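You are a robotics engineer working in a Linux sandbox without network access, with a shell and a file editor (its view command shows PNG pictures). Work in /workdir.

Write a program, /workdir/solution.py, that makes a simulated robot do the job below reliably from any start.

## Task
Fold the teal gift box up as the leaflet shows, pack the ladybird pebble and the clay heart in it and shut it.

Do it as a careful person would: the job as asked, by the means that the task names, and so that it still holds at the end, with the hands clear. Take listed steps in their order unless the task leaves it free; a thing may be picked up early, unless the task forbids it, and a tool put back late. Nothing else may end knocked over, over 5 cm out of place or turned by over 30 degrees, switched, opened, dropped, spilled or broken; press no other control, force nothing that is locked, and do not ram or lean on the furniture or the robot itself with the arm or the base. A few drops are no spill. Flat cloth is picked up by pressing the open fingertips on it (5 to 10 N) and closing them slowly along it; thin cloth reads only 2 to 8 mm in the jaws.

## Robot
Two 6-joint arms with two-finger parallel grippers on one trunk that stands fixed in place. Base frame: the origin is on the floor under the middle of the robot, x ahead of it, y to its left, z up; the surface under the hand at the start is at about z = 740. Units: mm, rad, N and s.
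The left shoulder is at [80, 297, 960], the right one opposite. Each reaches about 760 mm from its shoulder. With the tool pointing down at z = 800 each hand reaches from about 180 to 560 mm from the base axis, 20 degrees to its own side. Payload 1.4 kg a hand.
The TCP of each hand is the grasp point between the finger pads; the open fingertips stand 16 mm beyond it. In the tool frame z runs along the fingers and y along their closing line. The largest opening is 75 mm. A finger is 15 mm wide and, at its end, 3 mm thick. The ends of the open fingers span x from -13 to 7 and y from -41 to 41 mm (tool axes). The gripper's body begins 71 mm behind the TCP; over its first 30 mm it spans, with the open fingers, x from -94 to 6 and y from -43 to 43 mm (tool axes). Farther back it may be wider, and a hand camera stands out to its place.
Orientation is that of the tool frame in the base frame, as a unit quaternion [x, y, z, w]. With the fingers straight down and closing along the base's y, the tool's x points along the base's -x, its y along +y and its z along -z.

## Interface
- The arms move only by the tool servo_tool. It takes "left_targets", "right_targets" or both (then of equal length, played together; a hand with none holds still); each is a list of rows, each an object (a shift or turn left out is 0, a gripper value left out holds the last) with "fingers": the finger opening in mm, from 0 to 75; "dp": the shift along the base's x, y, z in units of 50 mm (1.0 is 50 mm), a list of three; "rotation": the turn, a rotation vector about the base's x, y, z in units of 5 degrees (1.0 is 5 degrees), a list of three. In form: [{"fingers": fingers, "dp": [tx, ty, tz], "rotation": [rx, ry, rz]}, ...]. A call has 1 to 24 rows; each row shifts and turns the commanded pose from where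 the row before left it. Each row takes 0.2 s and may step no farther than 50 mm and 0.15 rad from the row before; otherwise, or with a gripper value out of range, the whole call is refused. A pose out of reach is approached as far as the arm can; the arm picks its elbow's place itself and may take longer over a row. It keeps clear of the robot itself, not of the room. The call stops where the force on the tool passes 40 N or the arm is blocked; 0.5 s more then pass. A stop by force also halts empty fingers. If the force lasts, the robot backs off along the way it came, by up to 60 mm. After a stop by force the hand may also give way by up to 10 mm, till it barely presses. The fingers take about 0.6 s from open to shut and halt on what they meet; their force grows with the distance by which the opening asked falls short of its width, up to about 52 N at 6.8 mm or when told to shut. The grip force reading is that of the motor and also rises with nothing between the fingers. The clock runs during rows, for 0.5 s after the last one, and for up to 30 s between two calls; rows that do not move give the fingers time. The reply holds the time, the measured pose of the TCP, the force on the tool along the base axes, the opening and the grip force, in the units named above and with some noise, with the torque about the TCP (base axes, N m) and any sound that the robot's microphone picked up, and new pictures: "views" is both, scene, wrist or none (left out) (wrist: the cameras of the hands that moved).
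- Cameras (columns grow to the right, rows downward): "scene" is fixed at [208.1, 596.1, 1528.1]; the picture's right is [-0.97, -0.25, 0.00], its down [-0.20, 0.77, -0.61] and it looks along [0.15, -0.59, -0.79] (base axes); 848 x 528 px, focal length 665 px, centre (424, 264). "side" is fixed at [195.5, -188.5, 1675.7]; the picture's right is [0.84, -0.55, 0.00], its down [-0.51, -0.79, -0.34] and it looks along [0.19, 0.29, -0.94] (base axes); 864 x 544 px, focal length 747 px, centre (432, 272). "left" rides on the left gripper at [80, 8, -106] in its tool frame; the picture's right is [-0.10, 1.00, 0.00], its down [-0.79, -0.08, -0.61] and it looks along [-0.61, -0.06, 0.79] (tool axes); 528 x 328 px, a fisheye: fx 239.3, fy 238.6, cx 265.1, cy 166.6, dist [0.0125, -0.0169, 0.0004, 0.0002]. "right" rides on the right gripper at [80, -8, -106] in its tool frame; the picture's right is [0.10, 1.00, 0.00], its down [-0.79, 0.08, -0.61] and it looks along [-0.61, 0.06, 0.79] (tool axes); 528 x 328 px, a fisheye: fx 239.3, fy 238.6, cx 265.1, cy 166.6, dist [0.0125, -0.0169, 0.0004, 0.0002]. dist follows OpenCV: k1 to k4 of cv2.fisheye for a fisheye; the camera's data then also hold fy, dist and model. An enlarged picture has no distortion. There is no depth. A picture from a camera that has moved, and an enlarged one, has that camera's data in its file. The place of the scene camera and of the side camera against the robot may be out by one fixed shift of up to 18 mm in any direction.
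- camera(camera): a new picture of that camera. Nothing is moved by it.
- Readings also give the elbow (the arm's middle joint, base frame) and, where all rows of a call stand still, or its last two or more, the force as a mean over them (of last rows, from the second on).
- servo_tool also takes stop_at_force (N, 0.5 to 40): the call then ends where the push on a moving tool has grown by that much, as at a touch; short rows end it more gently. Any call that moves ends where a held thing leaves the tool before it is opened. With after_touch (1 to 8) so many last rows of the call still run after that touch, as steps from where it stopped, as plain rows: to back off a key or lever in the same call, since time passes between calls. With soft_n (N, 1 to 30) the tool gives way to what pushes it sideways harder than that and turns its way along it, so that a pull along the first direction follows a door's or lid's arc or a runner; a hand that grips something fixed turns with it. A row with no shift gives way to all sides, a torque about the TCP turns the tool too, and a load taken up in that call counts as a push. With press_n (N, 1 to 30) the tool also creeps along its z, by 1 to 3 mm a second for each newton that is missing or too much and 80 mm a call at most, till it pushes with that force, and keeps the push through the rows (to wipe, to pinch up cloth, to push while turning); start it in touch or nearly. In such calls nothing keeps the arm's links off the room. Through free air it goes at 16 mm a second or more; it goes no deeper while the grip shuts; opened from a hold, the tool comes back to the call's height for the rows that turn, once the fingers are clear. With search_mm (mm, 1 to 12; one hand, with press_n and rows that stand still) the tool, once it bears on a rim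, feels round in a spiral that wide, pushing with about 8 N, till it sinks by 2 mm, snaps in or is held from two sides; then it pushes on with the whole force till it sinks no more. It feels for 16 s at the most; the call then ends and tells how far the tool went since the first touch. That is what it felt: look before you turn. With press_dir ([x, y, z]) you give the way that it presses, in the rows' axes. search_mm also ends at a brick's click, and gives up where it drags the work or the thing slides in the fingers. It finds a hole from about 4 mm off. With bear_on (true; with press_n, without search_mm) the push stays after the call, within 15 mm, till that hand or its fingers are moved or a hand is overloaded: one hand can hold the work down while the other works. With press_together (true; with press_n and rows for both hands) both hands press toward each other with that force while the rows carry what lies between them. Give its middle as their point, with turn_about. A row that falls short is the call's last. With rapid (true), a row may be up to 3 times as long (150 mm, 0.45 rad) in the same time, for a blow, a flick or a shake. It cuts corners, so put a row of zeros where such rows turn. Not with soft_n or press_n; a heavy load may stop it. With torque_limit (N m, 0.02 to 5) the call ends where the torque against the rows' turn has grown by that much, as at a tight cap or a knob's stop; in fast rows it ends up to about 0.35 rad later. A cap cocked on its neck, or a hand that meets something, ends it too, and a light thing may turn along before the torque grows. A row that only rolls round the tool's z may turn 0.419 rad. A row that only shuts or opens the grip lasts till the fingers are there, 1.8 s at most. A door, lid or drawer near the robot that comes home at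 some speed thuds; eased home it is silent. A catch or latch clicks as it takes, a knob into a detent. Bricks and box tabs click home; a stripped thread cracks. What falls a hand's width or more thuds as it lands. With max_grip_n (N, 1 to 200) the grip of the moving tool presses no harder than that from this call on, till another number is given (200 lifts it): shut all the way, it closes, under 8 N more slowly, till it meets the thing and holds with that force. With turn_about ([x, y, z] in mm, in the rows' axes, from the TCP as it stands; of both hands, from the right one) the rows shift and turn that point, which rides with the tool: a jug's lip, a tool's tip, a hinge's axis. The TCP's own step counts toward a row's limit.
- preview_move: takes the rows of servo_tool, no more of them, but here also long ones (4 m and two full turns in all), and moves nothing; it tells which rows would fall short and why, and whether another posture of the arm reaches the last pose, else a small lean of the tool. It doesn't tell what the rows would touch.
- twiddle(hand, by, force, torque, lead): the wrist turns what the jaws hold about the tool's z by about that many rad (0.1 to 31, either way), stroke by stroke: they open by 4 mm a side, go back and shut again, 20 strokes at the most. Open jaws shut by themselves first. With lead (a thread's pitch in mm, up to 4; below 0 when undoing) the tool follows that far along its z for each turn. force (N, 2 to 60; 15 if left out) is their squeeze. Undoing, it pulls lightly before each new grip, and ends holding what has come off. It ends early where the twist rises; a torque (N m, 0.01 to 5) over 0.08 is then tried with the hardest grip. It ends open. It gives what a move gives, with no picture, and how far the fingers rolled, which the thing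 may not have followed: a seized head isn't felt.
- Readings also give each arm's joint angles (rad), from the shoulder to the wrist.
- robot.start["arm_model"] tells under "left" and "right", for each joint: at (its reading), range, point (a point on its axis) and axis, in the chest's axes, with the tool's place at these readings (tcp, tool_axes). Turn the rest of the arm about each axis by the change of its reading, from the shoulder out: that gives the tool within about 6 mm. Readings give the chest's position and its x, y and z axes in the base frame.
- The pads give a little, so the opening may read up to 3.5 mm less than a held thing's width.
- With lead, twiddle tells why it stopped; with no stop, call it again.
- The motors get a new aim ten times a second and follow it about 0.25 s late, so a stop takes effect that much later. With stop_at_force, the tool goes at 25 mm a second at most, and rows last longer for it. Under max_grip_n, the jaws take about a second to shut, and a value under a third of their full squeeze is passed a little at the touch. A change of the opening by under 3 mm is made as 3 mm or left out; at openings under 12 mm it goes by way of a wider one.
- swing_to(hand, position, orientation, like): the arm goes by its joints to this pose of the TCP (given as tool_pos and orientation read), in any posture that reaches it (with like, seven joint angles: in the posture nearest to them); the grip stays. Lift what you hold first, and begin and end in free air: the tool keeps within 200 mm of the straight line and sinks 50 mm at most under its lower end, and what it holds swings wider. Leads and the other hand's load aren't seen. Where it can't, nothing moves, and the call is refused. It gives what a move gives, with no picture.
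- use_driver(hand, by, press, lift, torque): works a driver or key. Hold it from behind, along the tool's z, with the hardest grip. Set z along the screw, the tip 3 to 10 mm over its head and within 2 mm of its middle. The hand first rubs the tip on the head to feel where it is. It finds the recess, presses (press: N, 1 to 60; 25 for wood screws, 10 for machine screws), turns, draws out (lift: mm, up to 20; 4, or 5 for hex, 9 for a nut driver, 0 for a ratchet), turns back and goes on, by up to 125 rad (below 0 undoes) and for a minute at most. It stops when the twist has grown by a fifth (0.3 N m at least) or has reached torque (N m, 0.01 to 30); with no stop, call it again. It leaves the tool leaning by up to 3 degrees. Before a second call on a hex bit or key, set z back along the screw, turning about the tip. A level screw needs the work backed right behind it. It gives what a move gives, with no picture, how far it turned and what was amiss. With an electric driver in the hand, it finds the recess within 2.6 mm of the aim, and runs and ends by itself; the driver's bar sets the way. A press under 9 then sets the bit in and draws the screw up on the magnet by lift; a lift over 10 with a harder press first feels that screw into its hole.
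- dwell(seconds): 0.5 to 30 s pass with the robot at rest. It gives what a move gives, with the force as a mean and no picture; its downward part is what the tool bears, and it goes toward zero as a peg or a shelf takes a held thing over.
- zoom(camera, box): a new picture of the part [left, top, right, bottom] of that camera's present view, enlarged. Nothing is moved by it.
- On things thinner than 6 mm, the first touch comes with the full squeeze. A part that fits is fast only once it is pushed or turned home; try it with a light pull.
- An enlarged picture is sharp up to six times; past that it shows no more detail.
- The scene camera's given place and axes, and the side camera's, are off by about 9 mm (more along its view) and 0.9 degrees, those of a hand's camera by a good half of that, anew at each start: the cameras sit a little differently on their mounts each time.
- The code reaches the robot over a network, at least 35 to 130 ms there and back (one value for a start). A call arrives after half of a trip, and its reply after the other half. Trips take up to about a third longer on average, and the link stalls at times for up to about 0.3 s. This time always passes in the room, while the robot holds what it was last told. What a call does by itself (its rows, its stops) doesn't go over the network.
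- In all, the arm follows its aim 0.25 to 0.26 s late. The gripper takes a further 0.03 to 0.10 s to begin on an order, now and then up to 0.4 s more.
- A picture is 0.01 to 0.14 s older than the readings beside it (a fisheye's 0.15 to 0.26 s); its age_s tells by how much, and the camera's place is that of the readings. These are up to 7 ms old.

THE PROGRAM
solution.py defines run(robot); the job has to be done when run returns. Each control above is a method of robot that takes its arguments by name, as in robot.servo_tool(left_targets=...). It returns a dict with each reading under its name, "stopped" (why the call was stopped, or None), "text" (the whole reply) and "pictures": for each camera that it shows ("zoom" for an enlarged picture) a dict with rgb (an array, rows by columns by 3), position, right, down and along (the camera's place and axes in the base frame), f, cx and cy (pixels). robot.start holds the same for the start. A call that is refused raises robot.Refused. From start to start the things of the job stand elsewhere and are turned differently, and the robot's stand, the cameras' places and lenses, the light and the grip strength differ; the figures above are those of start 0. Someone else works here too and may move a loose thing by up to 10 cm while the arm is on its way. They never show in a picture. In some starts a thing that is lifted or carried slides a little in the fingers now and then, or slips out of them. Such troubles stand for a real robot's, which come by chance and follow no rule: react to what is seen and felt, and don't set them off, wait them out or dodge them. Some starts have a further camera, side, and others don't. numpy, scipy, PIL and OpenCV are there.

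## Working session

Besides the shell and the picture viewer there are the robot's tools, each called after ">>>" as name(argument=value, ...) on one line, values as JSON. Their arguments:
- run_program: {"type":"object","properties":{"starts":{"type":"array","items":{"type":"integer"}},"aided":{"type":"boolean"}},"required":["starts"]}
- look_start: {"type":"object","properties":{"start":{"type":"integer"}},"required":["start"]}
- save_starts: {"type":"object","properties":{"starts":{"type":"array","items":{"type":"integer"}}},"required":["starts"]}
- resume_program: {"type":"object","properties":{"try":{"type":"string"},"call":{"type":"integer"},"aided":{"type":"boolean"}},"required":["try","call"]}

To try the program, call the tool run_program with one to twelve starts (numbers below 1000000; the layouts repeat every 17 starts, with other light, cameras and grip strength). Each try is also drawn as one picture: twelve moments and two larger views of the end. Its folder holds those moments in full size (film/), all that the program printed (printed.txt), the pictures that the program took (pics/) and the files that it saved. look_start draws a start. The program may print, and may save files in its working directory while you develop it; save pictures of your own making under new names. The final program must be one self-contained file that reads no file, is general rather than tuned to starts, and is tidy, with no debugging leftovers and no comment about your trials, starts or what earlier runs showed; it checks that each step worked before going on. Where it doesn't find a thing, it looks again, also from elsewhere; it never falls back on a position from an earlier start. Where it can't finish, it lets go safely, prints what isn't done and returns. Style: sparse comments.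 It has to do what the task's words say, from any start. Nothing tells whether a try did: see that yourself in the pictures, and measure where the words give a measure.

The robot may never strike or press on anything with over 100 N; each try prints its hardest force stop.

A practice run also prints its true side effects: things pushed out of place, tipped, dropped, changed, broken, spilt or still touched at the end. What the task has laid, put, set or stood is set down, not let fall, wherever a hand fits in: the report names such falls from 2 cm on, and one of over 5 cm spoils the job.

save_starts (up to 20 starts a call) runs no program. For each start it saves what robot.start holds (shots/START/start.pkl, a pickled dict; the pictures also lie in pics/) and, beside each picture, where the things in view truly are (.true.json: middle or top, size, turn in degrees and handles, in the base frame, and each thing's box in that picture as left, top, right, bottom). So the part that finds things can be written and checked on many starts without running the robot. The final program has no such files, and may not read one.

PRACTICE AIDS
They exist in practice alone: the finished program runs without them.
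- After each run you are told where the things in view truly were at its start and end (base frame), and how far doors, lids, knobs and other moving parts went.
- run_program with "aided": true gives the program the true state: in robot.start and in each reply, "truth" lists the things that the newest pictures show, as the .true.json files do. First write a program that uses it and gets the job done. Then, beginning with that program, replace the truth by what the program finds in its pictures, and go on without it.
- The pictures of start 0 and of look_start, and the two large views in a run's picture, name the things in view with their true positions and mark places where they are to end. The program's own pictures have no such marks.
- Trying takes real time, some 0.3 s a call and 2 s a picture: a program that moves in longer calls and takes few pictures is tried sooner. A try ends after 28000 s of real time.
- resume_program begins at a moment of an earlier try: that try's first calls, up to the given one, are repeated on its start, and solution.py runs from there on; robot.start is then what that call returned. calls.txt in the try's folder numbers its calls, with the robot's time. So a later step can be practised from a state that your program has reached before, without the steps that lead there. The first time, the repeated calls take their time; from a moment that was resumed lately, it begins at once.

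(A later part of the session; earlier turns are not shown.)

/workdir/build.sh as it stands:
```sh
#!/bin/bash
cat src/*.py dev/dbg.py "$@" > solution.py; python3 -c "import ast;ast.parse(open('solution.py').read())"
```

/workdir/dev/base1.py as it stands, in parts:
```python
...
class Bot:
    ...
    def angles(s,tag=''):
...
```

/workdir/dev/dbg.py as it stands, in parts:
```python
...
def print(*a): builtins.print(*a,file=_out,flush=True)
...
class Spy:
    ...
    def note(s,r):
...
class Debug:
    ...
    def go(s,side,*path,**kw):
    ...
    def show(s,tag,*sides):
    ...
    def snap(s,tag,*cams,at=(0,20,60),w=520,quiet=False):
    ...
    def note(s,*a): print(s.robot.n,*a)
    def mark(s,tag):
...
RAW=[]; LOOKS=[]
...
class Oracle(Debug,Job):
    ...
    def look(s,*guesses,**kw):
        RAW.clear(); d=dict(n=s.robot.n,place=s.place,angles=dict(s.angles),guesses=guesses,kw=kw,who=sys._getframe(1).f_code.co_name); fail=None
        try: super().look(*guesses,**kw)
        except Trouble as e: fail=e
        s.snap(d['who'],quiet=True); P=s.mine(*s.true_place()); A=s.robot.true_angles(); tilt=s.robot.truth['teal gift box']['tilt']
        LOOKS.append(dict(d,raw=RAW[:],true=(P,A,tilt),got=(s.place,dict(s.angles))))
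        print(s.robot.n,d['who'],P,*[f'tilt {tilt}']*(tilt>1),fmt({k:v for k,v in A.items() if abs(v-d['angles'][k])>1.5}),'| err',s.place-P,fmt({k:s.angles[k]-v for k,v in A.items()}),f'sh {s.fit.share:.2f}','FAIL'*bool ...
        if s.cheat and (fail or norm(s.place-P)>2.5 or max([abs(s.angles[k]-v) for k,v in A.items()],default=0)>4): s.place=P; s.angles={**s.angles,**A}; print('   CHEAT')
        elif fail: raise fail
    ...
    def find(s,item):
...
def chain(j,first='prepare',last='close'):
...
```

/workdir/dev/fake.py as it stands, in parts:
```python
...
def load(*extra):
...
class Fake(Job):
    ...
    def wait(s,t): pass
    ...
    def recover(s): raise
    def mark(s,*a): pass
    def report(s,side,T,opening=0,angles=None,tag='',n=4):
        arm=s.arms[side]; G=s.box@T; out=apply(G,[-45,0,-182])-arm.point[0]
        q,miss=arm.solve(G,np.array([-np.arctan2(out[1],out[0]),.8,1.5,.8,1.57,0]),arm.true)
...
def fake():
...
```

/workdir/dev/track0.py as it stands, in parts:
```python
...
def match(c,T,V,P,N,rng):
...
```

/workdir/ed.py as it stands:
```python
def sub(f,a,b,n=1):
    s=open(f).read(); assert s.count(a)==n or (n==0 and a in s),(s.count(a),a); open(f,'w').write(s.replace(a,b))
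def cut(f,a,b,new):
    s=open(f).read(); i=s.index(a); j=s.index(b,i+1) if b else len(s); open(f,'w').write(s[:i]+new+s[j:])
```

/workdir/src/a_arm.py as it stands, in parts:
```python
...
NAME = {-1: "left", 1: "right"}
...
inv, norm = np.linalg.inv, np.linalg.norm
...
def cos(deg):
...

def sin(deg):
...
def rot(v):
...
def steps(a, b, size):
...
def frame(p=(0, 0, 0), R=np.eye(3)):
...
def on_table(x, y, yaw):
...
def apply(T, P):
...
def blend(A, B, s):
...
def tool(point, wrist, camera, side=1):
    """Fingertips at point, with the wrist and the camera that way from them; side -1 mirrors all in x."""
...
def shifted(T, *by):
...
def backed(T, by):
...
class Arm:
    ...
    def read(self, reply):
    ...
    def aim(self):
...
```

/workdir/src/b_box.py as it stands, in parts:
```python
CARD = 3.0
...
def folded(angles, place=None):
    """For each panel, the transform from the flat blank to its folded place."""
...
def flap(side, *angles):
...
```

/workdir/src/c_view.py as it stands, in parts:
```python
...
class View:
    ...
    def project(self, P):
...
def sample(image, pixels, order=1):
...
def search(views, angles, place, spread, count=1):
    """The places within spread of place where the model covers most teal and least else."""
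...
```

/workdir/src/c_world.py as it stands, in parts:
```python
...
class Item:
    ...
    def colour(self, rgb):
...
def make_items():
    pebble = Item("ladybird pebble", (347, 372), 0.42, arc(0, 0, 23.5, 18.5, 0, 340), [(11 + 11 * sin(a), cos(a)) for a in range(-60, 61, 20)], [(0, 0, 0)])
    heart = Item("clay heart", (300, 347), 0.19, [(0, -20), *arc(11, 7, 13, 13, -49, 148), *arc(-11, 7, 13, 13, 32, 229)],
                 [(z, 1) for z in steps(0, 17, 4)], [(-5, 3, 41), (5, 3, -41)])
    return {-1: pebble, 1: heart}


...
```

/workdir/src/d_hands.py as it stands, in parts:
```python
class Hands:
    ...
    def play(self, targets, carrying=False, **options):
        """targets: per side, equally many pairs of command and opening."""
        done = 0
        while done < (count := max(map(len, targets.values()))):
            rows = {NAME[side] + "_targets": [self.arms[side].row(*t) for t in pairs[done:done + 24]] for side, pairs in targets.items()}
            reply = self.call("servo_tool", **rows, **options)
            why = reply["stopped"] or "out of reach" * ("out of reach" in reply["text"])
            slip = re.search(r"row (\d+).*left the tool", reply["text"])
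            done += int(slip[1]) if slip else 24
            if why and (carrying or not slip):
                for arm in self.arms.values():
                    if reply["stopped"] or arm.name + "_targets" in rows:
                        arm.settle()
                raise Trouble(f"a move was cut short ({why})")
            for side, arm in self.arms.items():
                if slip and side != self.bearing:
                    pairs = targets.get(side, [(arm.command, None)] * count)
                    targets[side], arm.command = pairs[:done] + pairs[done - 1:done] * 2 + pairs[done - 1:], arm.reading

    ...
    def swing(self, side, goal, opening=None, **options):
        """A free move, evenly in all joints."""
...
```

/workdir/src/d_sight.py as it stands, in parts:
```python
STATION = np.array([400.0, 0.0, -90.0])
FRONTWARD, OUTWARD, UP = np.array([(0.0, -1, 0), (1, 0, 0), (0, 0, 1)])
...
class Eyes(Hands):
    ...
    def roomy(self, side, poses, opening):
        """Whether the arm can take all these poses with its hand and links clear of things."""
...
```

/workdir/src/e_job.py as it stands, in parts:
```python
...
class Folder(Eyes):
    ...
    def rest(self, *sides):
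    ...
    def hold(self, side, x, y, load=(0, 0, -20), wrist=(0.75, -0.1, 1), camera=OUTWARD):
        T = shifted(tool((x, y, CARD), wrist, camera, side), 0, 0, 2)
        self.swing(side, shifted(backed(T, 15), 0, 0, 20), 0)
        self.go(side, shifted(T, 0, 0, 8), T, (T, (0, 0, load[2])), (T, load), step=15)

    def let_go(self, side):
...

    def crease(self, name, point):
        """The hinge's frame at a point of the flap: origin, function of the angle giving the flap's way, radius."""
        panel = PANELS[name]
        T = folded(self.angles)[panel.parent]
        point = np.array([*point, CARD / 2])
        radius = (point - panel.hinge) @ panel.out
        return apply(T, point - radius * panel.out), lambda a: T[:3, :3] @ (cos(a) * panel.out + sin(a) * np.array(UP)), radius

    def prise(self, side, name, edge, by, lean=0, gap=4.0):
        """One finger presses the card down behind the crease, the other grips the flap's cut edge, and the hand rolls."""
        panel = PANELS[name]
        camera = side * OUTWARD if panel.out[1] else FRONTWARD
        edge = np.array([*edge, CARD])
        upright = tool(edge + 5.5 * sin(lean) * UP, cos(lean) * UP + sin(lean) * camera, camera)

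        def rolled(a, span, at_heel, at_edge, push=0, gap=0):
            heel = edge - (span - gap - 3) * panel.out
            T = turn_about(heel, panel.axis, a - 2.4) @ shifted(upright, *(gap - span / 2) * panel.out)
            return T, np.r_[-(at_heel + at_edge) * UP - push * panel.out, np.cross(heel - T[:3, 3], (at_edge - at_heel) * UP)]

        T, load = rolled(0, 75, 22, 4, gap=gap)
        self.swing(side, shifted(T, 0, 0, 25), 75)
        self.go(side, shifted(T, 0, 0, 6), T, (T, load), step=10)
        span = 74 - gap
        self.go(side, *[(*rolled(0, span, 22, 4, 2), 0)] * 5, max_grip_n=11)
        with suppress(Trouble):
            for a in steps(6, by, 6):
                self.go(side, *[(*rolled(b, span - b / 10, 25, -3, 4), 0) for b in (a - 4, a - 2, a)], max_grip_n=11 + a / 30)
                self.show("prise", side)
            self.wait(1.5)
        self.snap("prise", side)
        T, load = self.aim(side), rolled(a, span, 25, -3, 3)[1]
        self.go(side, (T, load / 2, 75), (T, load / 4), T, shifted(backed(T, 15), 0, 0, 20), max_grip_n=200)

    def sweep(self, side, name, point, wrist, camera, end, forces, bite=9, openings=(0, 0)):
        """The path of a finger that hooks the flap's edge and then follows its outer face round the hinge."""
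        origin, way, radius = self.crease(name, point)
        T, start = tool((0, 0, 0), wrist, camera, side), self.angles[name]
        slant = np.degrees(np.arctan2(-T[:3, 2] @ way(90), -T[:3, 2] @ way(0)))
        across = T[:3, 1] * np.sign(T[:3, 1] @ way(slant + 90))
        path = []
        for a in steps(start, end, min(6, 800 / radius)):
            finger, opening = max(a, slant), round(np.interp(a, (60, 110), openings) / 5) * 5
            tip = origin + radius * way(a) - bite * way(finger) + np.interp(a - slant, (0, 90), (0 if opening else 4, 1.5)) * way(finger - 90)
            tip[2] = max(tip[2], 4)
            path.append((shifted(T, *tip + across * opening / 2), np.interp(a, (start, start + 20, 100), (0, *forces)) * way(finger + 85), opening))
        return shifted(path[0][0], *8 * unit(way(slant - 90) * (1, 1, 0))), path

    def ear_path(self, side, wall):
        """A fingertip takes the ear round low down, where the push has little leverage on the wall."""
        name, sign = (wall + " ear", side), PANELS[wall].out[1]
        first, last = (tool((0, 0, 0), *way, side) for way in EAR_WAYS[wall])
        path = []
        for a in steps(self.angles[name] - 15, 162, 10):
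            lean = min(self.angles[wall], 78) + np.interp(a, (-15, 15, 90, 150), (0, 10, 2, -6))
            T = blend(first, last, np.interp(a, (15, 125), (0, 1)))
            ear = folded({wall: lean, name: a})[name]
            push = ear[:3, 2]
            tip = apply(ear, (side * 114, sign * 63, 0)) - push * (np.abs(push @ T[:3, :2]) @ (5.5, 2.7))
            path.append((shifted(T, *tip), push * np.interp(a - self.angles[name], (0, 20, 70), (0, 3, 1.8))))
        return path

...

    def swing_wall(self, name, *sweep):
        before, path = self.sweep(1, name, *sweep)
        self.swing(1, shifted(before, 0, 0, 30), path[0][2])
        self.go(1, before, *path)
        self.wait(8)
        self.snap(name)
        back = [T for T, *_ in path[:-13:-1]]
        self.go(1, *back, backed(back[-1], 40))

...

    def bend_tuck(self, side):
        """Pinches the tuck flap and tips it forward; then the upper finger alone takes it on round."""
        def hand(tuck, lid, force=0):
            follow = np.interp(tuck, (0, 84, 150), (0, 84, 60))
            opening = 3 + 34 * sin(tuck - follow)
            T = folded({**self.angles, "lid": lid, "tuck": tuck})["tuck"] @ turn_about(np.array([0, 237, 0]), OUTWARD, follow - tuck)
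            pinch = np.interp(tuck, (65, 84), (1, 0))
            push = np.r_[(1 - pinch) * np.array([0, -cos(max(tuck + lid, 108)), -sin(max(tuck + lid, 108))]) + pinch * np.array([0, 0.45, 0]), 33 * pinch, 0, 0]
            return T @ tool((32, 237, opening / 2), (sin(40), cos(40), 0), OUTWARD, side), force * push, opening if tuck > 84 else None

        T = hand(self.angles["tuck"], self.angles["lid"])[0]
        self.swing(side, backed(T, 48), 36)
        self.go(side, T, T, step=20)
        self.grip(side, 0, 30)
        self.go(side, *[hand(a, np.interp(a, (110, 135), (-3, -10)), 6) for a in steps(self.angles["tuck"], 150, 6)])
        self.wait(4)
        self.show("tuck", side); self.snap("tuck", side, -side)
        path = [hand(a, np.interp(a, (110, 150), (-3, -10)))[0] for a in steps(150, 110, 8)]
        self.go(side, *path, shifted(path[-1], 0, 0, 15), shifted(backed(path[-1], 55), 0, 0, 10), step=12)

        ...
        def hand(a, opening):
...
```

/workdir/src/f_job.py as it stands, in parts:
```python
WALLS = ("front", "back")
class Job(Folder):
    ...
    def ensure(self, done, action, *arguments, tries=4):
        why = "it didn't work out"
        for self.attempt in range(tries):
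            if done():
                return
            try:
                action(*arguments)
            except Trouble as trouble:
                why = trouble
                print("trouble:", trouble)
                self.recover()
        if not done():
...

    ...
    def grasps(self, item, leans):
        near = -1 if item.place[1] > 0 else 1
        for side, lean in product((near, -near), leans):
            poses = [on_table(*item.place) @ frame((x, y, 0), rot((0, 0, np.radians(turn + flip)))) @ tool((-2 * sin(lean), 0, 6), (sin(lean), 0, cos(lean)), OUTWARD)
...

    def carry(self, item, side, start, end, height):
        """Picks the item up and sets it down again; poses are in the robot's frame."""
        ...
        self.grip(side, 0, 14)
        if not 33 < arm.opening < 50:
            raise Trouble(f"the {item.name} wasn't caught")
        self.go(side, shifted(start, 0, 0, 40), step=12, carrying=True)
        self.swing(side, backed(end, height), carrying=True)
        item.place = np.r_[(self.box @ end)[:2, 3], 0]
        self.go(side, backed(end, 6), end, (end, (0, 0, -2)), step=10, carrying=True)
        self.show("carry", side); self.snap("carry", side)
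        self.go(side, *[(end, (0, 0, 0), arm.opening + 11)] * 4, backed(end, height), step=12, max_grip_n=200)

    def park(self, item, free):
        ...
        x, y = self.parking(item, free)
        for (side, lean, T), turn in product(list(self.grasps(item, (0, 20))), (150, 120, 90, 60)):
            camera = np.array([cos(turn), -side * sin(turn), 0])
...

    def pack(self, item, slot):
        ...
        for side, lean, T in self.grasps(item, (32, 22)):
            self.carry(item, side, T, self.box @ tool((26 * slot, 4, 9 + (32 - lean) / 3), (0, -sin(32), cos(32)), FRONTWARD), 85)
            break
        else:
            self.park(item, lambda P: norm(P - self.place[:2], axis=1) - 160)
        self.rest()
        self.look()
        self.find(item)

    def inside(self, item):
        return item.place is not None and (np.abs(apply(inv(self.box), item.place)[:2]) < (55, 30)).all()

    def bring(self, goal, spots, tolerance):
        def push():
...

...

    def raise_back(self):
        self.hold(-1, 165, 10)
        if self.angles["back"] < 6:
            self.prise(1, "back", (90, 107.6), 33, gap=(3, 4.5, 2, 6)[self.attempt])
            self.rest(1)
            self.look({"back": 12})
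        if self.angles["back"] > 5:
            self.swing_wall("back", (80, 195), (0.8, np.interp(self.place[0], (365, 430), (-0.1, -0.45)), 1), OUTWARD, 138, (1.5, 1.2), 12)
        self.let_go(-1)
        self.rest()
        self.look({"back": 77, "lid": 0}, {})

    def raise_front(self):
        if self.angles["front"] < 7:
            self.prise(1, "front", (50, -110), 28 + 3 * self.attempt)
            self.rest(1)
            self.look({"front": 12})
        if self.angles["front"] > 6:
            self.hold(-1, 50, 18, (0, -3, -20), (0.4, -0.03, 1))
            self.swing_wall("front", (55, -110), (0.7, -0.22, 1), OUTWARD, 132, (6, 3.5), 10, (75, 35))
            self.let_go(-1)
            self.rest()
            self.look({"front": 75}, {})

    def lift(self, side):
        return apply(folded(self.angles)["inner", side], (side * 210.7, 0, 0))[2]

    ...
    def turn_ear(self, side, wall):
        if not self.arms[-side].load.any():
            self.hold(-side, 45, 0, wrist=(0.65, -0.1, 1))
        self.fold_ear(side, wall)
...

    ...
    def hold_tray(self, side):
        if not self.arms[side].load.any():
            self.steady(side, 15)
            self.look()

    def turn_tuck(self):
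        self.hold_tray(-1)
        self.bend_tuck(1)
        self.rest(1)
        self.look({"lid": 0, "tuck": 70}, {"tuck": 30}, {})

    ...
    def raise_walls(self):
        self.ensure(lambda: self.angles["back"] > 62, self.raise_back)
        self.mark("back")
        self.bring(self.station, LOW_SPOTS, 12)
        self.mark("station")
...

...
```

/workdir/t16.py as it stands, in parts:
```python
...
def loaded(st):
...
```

View /workdir/v/m.png

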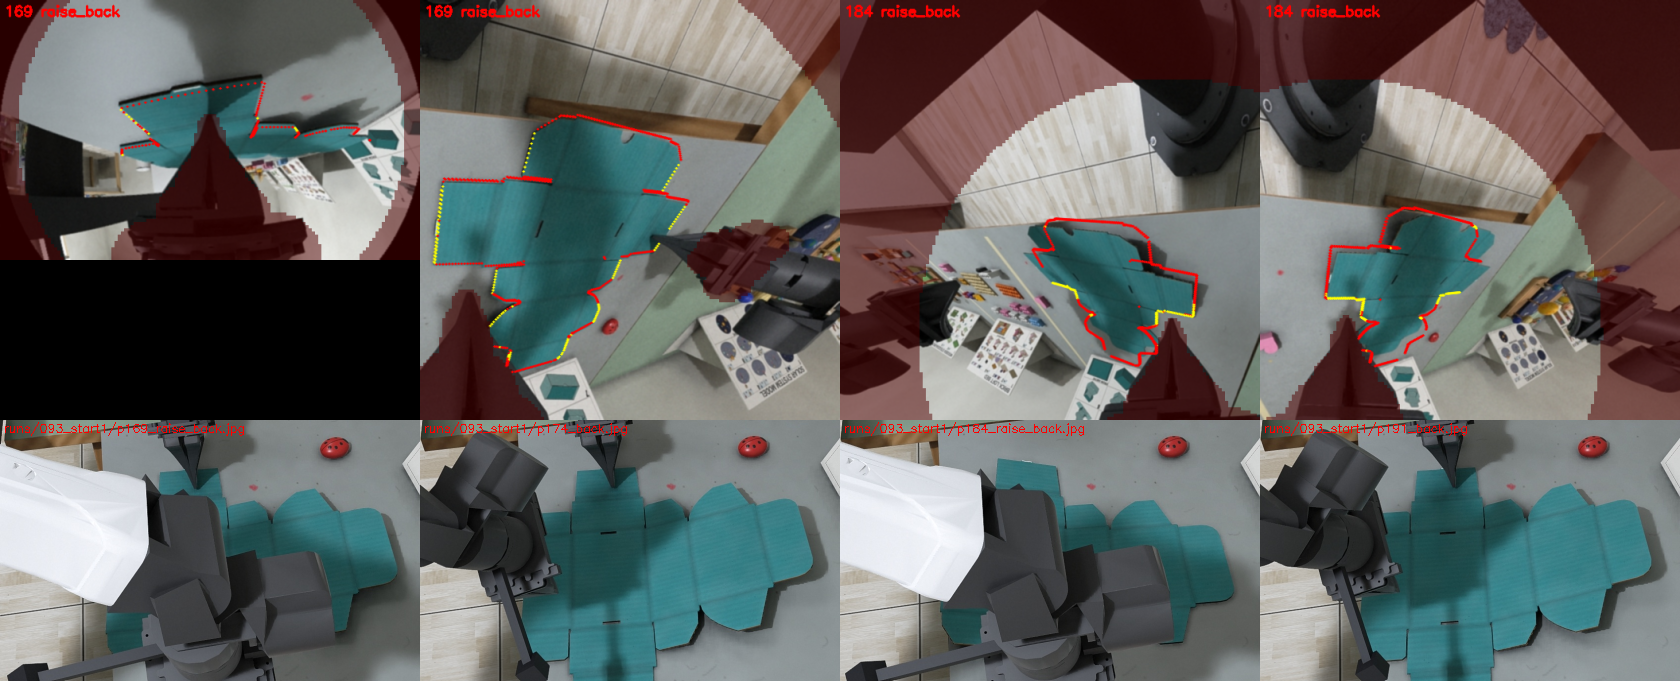

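```bash
cd /workdir; sed -n '6,12p' <(grep -E "tuck" runs/087_start7/out.txt) | cut -c1-170; python3 - <<'E'
from ed import *
f='src/e_job.py'
sub(f,'''        T, load = rolled(0, 75, 22, 4, gap=gap)''','''        T, load = rolled(0, 75, 20, 6, gap=gap)''')
sub(f,'''[(*rolled(0, span, 22, 4, 2), 0)] * 5, max_grip_n=11)''','''[(*rolled(0, span, 23, 4, 3), 0)] * 5, max_grip_n=14)''')
sub(f,'''[(*rolled(b, span - b / 10, 25, -3, 4), 0) for b in (a - 4, a - 2, a)], max_grip_n=11 + a / 30)
                self.show("prise", side)
''','''[(*rolled(b, span - b / 10, 28, -3, 4), 0) for b in (a - 4, a - 2, a)], max_grip_n=16)
                self.show("prise", side)
                if self.arms[side].opening < 50:
                    break
''')
cut(f,'    def crease(self','    def prise(','')
cut(f,'    def sweep(self','    def ear_path(','''    def front_path(self):
        """A pad hooks the front wall's edge and then follows its outer face round the hinge."""
        way = lambda a: np.array([0, -cos(a), sin(a)])
        T, start, slant, path = tool((0, 0, 0), (0.7, -0.22, 1), OUTWARD), self.angles["front"], 77.6, []
        for a in steps(start, 132, 6):
            finger, opening = max(a, slant), round(np.interp(a, (60, 110), (15, 7))) * 5
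            tip = (55, -49, CARD / 2) + 61 * way(a) - 10 * way(finger) + np.interp(a - slant, (0, 90), (0, 1.5)) * way(finger - 90)
            tip[2] = max(tip[2], 4)
            path.append((shifted(T, *tip - T[:3, 1] * opening / 2), np.interp(a, (start, start + 20, 100), (0, 6, 3.5)) * way(finger + 85), opening))
        return shifted(path[0][0], 0, -8, 0), path

    def back_path(self):
        """The fingers wedge under a wing from the side and take the lid and the back wall round with it."""
        first, last = tool((0, 0, 0), (1, -0.3, 0.9), FRONTWARD), tool((0, 0, 0), (0.9, -0.1, 1), OUTWARD)
        start, path = self.angles["back"], []
        for a in steps(start - 3, 140, 5):
            T, wing = blend(first, last, np.interp(a, (45, 115), (0, 1))), folded({"back": a})["wing", 1]
            push = wing[:3, 2]
            tip = apply(wing, (124, 168, 0)) + 24 * T[:3, 2] - push * (24 * max(0, push @ T[:3, 2]) + np.abs(push @ T[:3, :2]) @ (5.5, 4))
            tip[2] = max(tip[2], 5)
            path.append((shifted(T, *tip), push * np.interp(a - start, (0, 15, 90), (0, 2, 1.3)), 0))
        return shifted(path[0][0], 25, 0, 0), path

''')
sub(f,'''    def swing_wall(self, name, *sweep):
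        before, path = self.sweep(1, name, *sweep)
''','''    def swing_wall(self, before, path):
''')
sub(f,'self.snap(name)','self.snap("wall")')
cut(f,'        self.go(side, *[hand(a, np.interp(a, (110, 135)','        self.go(side, *path, shifted(path[-1], 0, 0, 15)','''        self.go(side, *[hand(a, -3, np.interp(a, (84, end), (6, 4))) for a in steps(self.angles["tuck"], end, 6)])
        self.wait(4)
        self.show("tuck", side); self.snap("tuck", side, -side)
        path = [hand(a, -3)[0] for a in steps(end, 110, 8)]
''')
sub(f,'def bend_tuck(self, side):','def bend_tuck(self, side, end):')
f='src/f_job.py'
sub(f,'self.bend_tuck(1)','self.bend_tuck(1, 120 + 10 * self.attempt)')
sub(f,'{"lid": 0, "tuck": 70}, {"tuck": 30}, {})','{"lid": 0, "tuck": 70}, {"tuck": 100}, {"tuck": 30}, {})')
cut(f,'    def raise_back(self):','    def lift(self','''    def raise_back(self):
        self.hold(-1, 165, 10)
        if self.angles["back"] < 6:
            self.prise(1, "back", (90, 107.6), 33, gap=(3, 4, 3, 2)[self.attempt])
            self.rest(1)
            self.look({"back": 12})
        if self.angles["back"] > 5:
            self.swing_wall(*self.back_path())
            self.rest(1)
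            self.look({"back": 77, "lid": 0, ("wing", 1): 0}, {"back": 40}, {})

    def raise_front(self):
        if self.angles["front"] < 7:
            self.prise(1, "front", (50, -110), 28 + 3 * self.attempt)
            self.rest(1)
            self.look({"front": 12})
        if self.angles["front"] > 6:
            self.hold(-1, 50, 18, (0, -3, -20), (0.4, -0.03, 1))
            self.swing_wall(*self.front_path())
            self.let_go(-1)
            self.rest()
            self.look({"front": 75}, {})

''')
sub(f,'''        self.mark("back")
''','''        self.let_go(-1)
        self.rest()
        self.look({"back": 77})
        self.mark("back")
''')
sub(f,'''        if not self.arms[-side].load.any():
            self.hold(-side, 45, 0''','''        self.hold(-side, 45, 0''')
sub('src/e_job.py','''        self.swing(side, shifted(backed(T, 15), 0, 0, 20), 0)
        self.go(side, shifted(T, 0, 0, 8), T, (T, (0, 0, load[2])), (T, load), step=15)''','''        if not self.arms[side].load.any():
            self.swing(side, shifted(backed(T, 15), 0, 0, 20), 0)
            self.go(side, shifted(T, 0, 0, 8), T, (T, (0, 0, load[2])), (T, load), step=15)''')
sub('dev/dbg.py',"LOOKS.append(dict(d,raw=RAW[:],","LOOKS.append(dict(d,raw=RAW[:],arms={h:dict(vars(a)) for h,a in s.arms.items()},last={k:v for k,v in s.robot.last.items() if k not in('truth','pictures')},")
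E
OMP_NUM_THREADS=1 timeout 550 python3 t18.py 0 1 4 8 10 11 16 | grep -v array
```

```text
   303 18 [ 35.  22. 154.] e [3. 2. 5.] [ 1.  0. -0.] F [-1. -1.  4.] o 14.9 g 3.1 [439.0, -2.0, 741.0] -91.0 front=89 back=89 lid=2 tuck=78 feL=90 beL=90 oL=90 tL=92 iL=
   304 21 [ 35.  27. 144.] e [ 3.  7. 10.] [ 2.  1. -1.] F [-0. -1.  5.] o 27.0 g 3.2 [439.0, -2.0, 741.0] -91.0 front=89 back=89 lid=-3 tuck=92 feL=90 beL=90 oL=90 tL=92
   305 24 [ 36.  36. 133.] e [4. 9. 8.] [ 2.  0. -2.] F [-0. -3.  2.] o 34.9 g 2.1 [439.0, -2.0, 741.0] -91.0 front=89 back=88 lid=-9 tuck=122 feL=90 beL=90 oL=90 tL=92 i
   306 27 [ 36.  46. 133.] e [ 4. 15. 15.] [ 4.  0. -2.] F [ 0. -3.  2.] o 38.1 g 1.0 [439.0, -2.0, 741.0] -91.0 front=89 back=86 lid=-14 tuck=124 feL=90 beL=90 oL=90 tL=
307 tuck R p [ 36.1  46.2 132.5] err [ 4.1 14.7 15.4] F [-0.3 -2.5  1.8] o 38.1 g 1.5 q [ 36.  21. 135. -42.  84. -72.]
309 t=524 tuck [439.0, -2.0, 741.0] -91.0 0 front=89 back=86 lid=-14 tuck=124 feL=90 beL=90 oL=90 tL=92 iL=89 tR=92
   310 3 [ 31.  32. 140.] e [-1.  7. 17.] [ 3.  1. -1.] F [0. 1. 4.] o 38.1 g 0.5 [439.0, -2.0, 741.0] -91.0 front=89 back=87 lid=-6 tuck=102 feL=90 beL=90 oL=90 tL=92 iL
2374 9
trouble: the ladybird pebble is out of reach
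1 pack_items the ladybird pebble is out of reach ['ensure', 'ensure', 'pack', 'park']
1481 7
2343 10
2454 11
2690 13
2176 9
2514 11
```

```bash
cd /workdir && python3 - <<'E'
from ed import *
f='src/f_job.py'
cut(f,'        for side, lean in product((near, -near), leans):','    def carry(','''        for side, (x, y, turn), lean in product((near, -near), item.grips, leans):
            hand = tool((-2 * sin(lean), 0, 6), (sin(lean), 0, cos(lean)), OUTWARD)
            poses = [on_table(*item.place) @ frame((x, y, 0), rot(np.radians(turn + flip) * UP)) @ hand for flip in (0, 180)]
            for T in sorted(poses, key=lambda T: T[:2, 0] @ (1, side)):
                if self.roomy(side, [T, shifted(T, 0, 0, 50)], 66):
                    yield side, lean, T

''')
sub(f,'self.grasps(item, (0, 20))','self.grasps(item, (0, 20, 32, 43))')
sub(f,'33 < arm.opening < 50','33 < arm.opening < 52')
sub('src/c_world.py','for a in range(-60, 61, 20)], [(0, 0, 0)])','for a in range(-60, 61, 20)],\n                  [(0, 0, turn) for turn in (0, 20, -20, 90)])')
sub(f,'''            break
        else:
            self.park(item, lambda P: norm(P - self.place[:2], axis=1) - 160)
        self.rest()
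        self.look()
        self.find(item)
''','''            return self.look_inside(side)
        self.park(item, lambda P: norm(P - self.place[:2], axis=1) - 160)

    def look_inside(self, side):
        """Forgets the place of each item that should lie in the tray but isn't seen there."""
        self.swing(side, tool((-30, -15, 130), (0.35, -0.2, 1), OUTWARD, side), 75)
        self.look()
        floor = apply(self.box, list(product(range(-72, 73, 2), range(-46, 47, 2), [14])))
        view = self.view(side, floor)
        self.snap("inside", side)
        for item in self.items.values():
            area = 4 * sample(np.uint8(item.colour(view.rgb)), view.project(floor), 0).sum()
            self.note(item.name, area)
            if self.inside(item) and area < 400:
                item.place = None
''')
E
OMP_NUM_THREADS=1 timeout 550 python3 - <<'E'
from t16 import *
j,views,truth=loaded(1); j.place=STATION+(40,0,0); j.angles.update({'front':90,'back':90,**flap(1,90,90,90),**flap(-1,90,90,90),**{(w+' ear',s):90 for w in WALLS for s in NAME}})
for p,w in (((-30,-15,130),(0.35,-.2,1)),((-70,-15,100),(0,-.15,1)),((-60,-12,100),(0,-.12,1))):
  T=tool(p,w,OUTWARD); j.report(1,T,75); print(apply(T,(80,0,-122)))
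E
```

```text
 [-30. -15. 130.] ok miss 0 [ 44.  37.  78.  45.  84. -46.] tuck:13(14) lid:20(9) wL:34(13) ARM:44(23)
[ 85.3 -32.5 217.7]
 [-70. -15. 100.] NO miss 22 [ 52.  74.  17.  85.  97. -38.] ARM:-19(26) tuck:14(14) lid:20(12) wL:20(12)
[ 10.  -33.1 220.7]
 [-60. -12. 100.] NO miss 8 [ 50.  77.  10.  88.  96. -39.] ARM:-10(26) tuck:4(14) lid:11(12) wL:11(12)
[ 20.  -26.5 221.1]
```

```bash
cd /workdir && python3 - <<'E'
from ed import *
f='src/f_job.py'
cut(f,'            self.carry(item, side, T, self.box @ tool((26','    def bring(','''            return self.carry(item, side, T, self.box @ tool((26 * slot, 2, 9 + (32 - lean) / 3), (0, -sin(32), cos(32)), FRONTWARD), 85)
        self.park(item, lambda P: norm(P - self.place[:2], axis=1) - 160)

    def packed(self, item):
        """Looks into the tray for an item that ought to lie there."""
        if item.place is None or (np.abs(apply(inv(self.box), item.place)[:2]) > (76, 49)).any():
            return False
        side = min(NAME, key=lambda side: abs(self.aim(side)[0, 3]))
        self.swing(side, tool((-20, -25, 130), (0.35, -0.2, 1), OUTWARD, side), 0)
        self.look()
        floor = apply(self.box, list(product(range(-72, 73, 2), range(-46, 47, 2), [14])))
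        view = self.view(side, floor)
        self.snap("inside", side); self.note(item.name, 4 * sample(np.uint8(item.colour(view.rgb)), view.project(floor), 0).sum())
        return sample(np.uint8(item.colour(view.rgb)), view.project(floor), 0).sum() > 100

''')
sub(f,'''        self.swing(side, backed(end, height), carrying=True)
        item.place = np.r_[(self.box @ end)[:2, 3], 0]
''','''        item.place = np.r_[(self.box @ end)[:2, 3], 0]
        self.swing(side, backed(end, height), carrying=True)
''')
sub(f,'''            if done():
                return
            try:
                action''','''            try:
                if done():
                    return
                action''')
sub('dev/fake.py','    def mark(s,*a): pass\n','    def mark(s,*a): pass\n    def packed(s,i): return norm(i.place[:2]-s.place[:2])<50\n')
E
OMP_NUM_THREADS=1 timeout 550 python3 t18.py 1 | grep -v array; cat > dev/x2.py <<'E'
def main(j):
    j.cheat=True; chain(j)
E
./build.sh dev/x2.py
cat > sm.py <<'E'
# sm.py RUN [pattern]: compact summary
import sys,glob,re
for d in sorted(glob.glob(f'runs/{sys.argv[1]}*'),key=lambda d:int(d.split('start')[1])):
    print('==',d); L=open(d+'/out.txt').read().split('\n'); out=[]; pr=[]
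    for l in L:
        m=re.match(r'   # (\d+) prise.* o ([\d.]+) g ([\d.]+)',l)
        if m: pr.append(f'{float(m[2]):.0f}/{float(m[3]):.0f}'); continue
        if l.startswith('   #') or 'left the tool' in l or not l.strip(): continue
        if pr: l+=' {'+' '.join(pr)+'}'; pr=[]
        l=re.sub(r' (feL|beL|oL|tL|iL|feR|beR|oR|tR|iR)=(8[6-9]|9[0-4]|-?[23])\b','',l); l=re.sub(r'(\d\d)\.\d?(?=[ ,\]])',r'\1',l); l=re.sub(r' +',' ',l).replace(', 741]',']').replace(', 742]',']')
        if l.strip()=='CHEAT': 
            if out: out[-1]+=' CHEAT'
            continue
        out.append(l)
    for l in out:
        if len(sys.argv)<3 or re.search(sys.argv[2],l): print(l[:220])
E
```

```text
Traceback (most recent call last):
  File "/workdir/t18.py", line 14, in <module>
    step(j)
    ~~~~^^^
  File "all", line 1416, in pack_items
  File "all", line 1166, in ensure
  File "all", line 1416, in <lambda>
AttributeError: 'Fake' object has no attribute 'inside'
```

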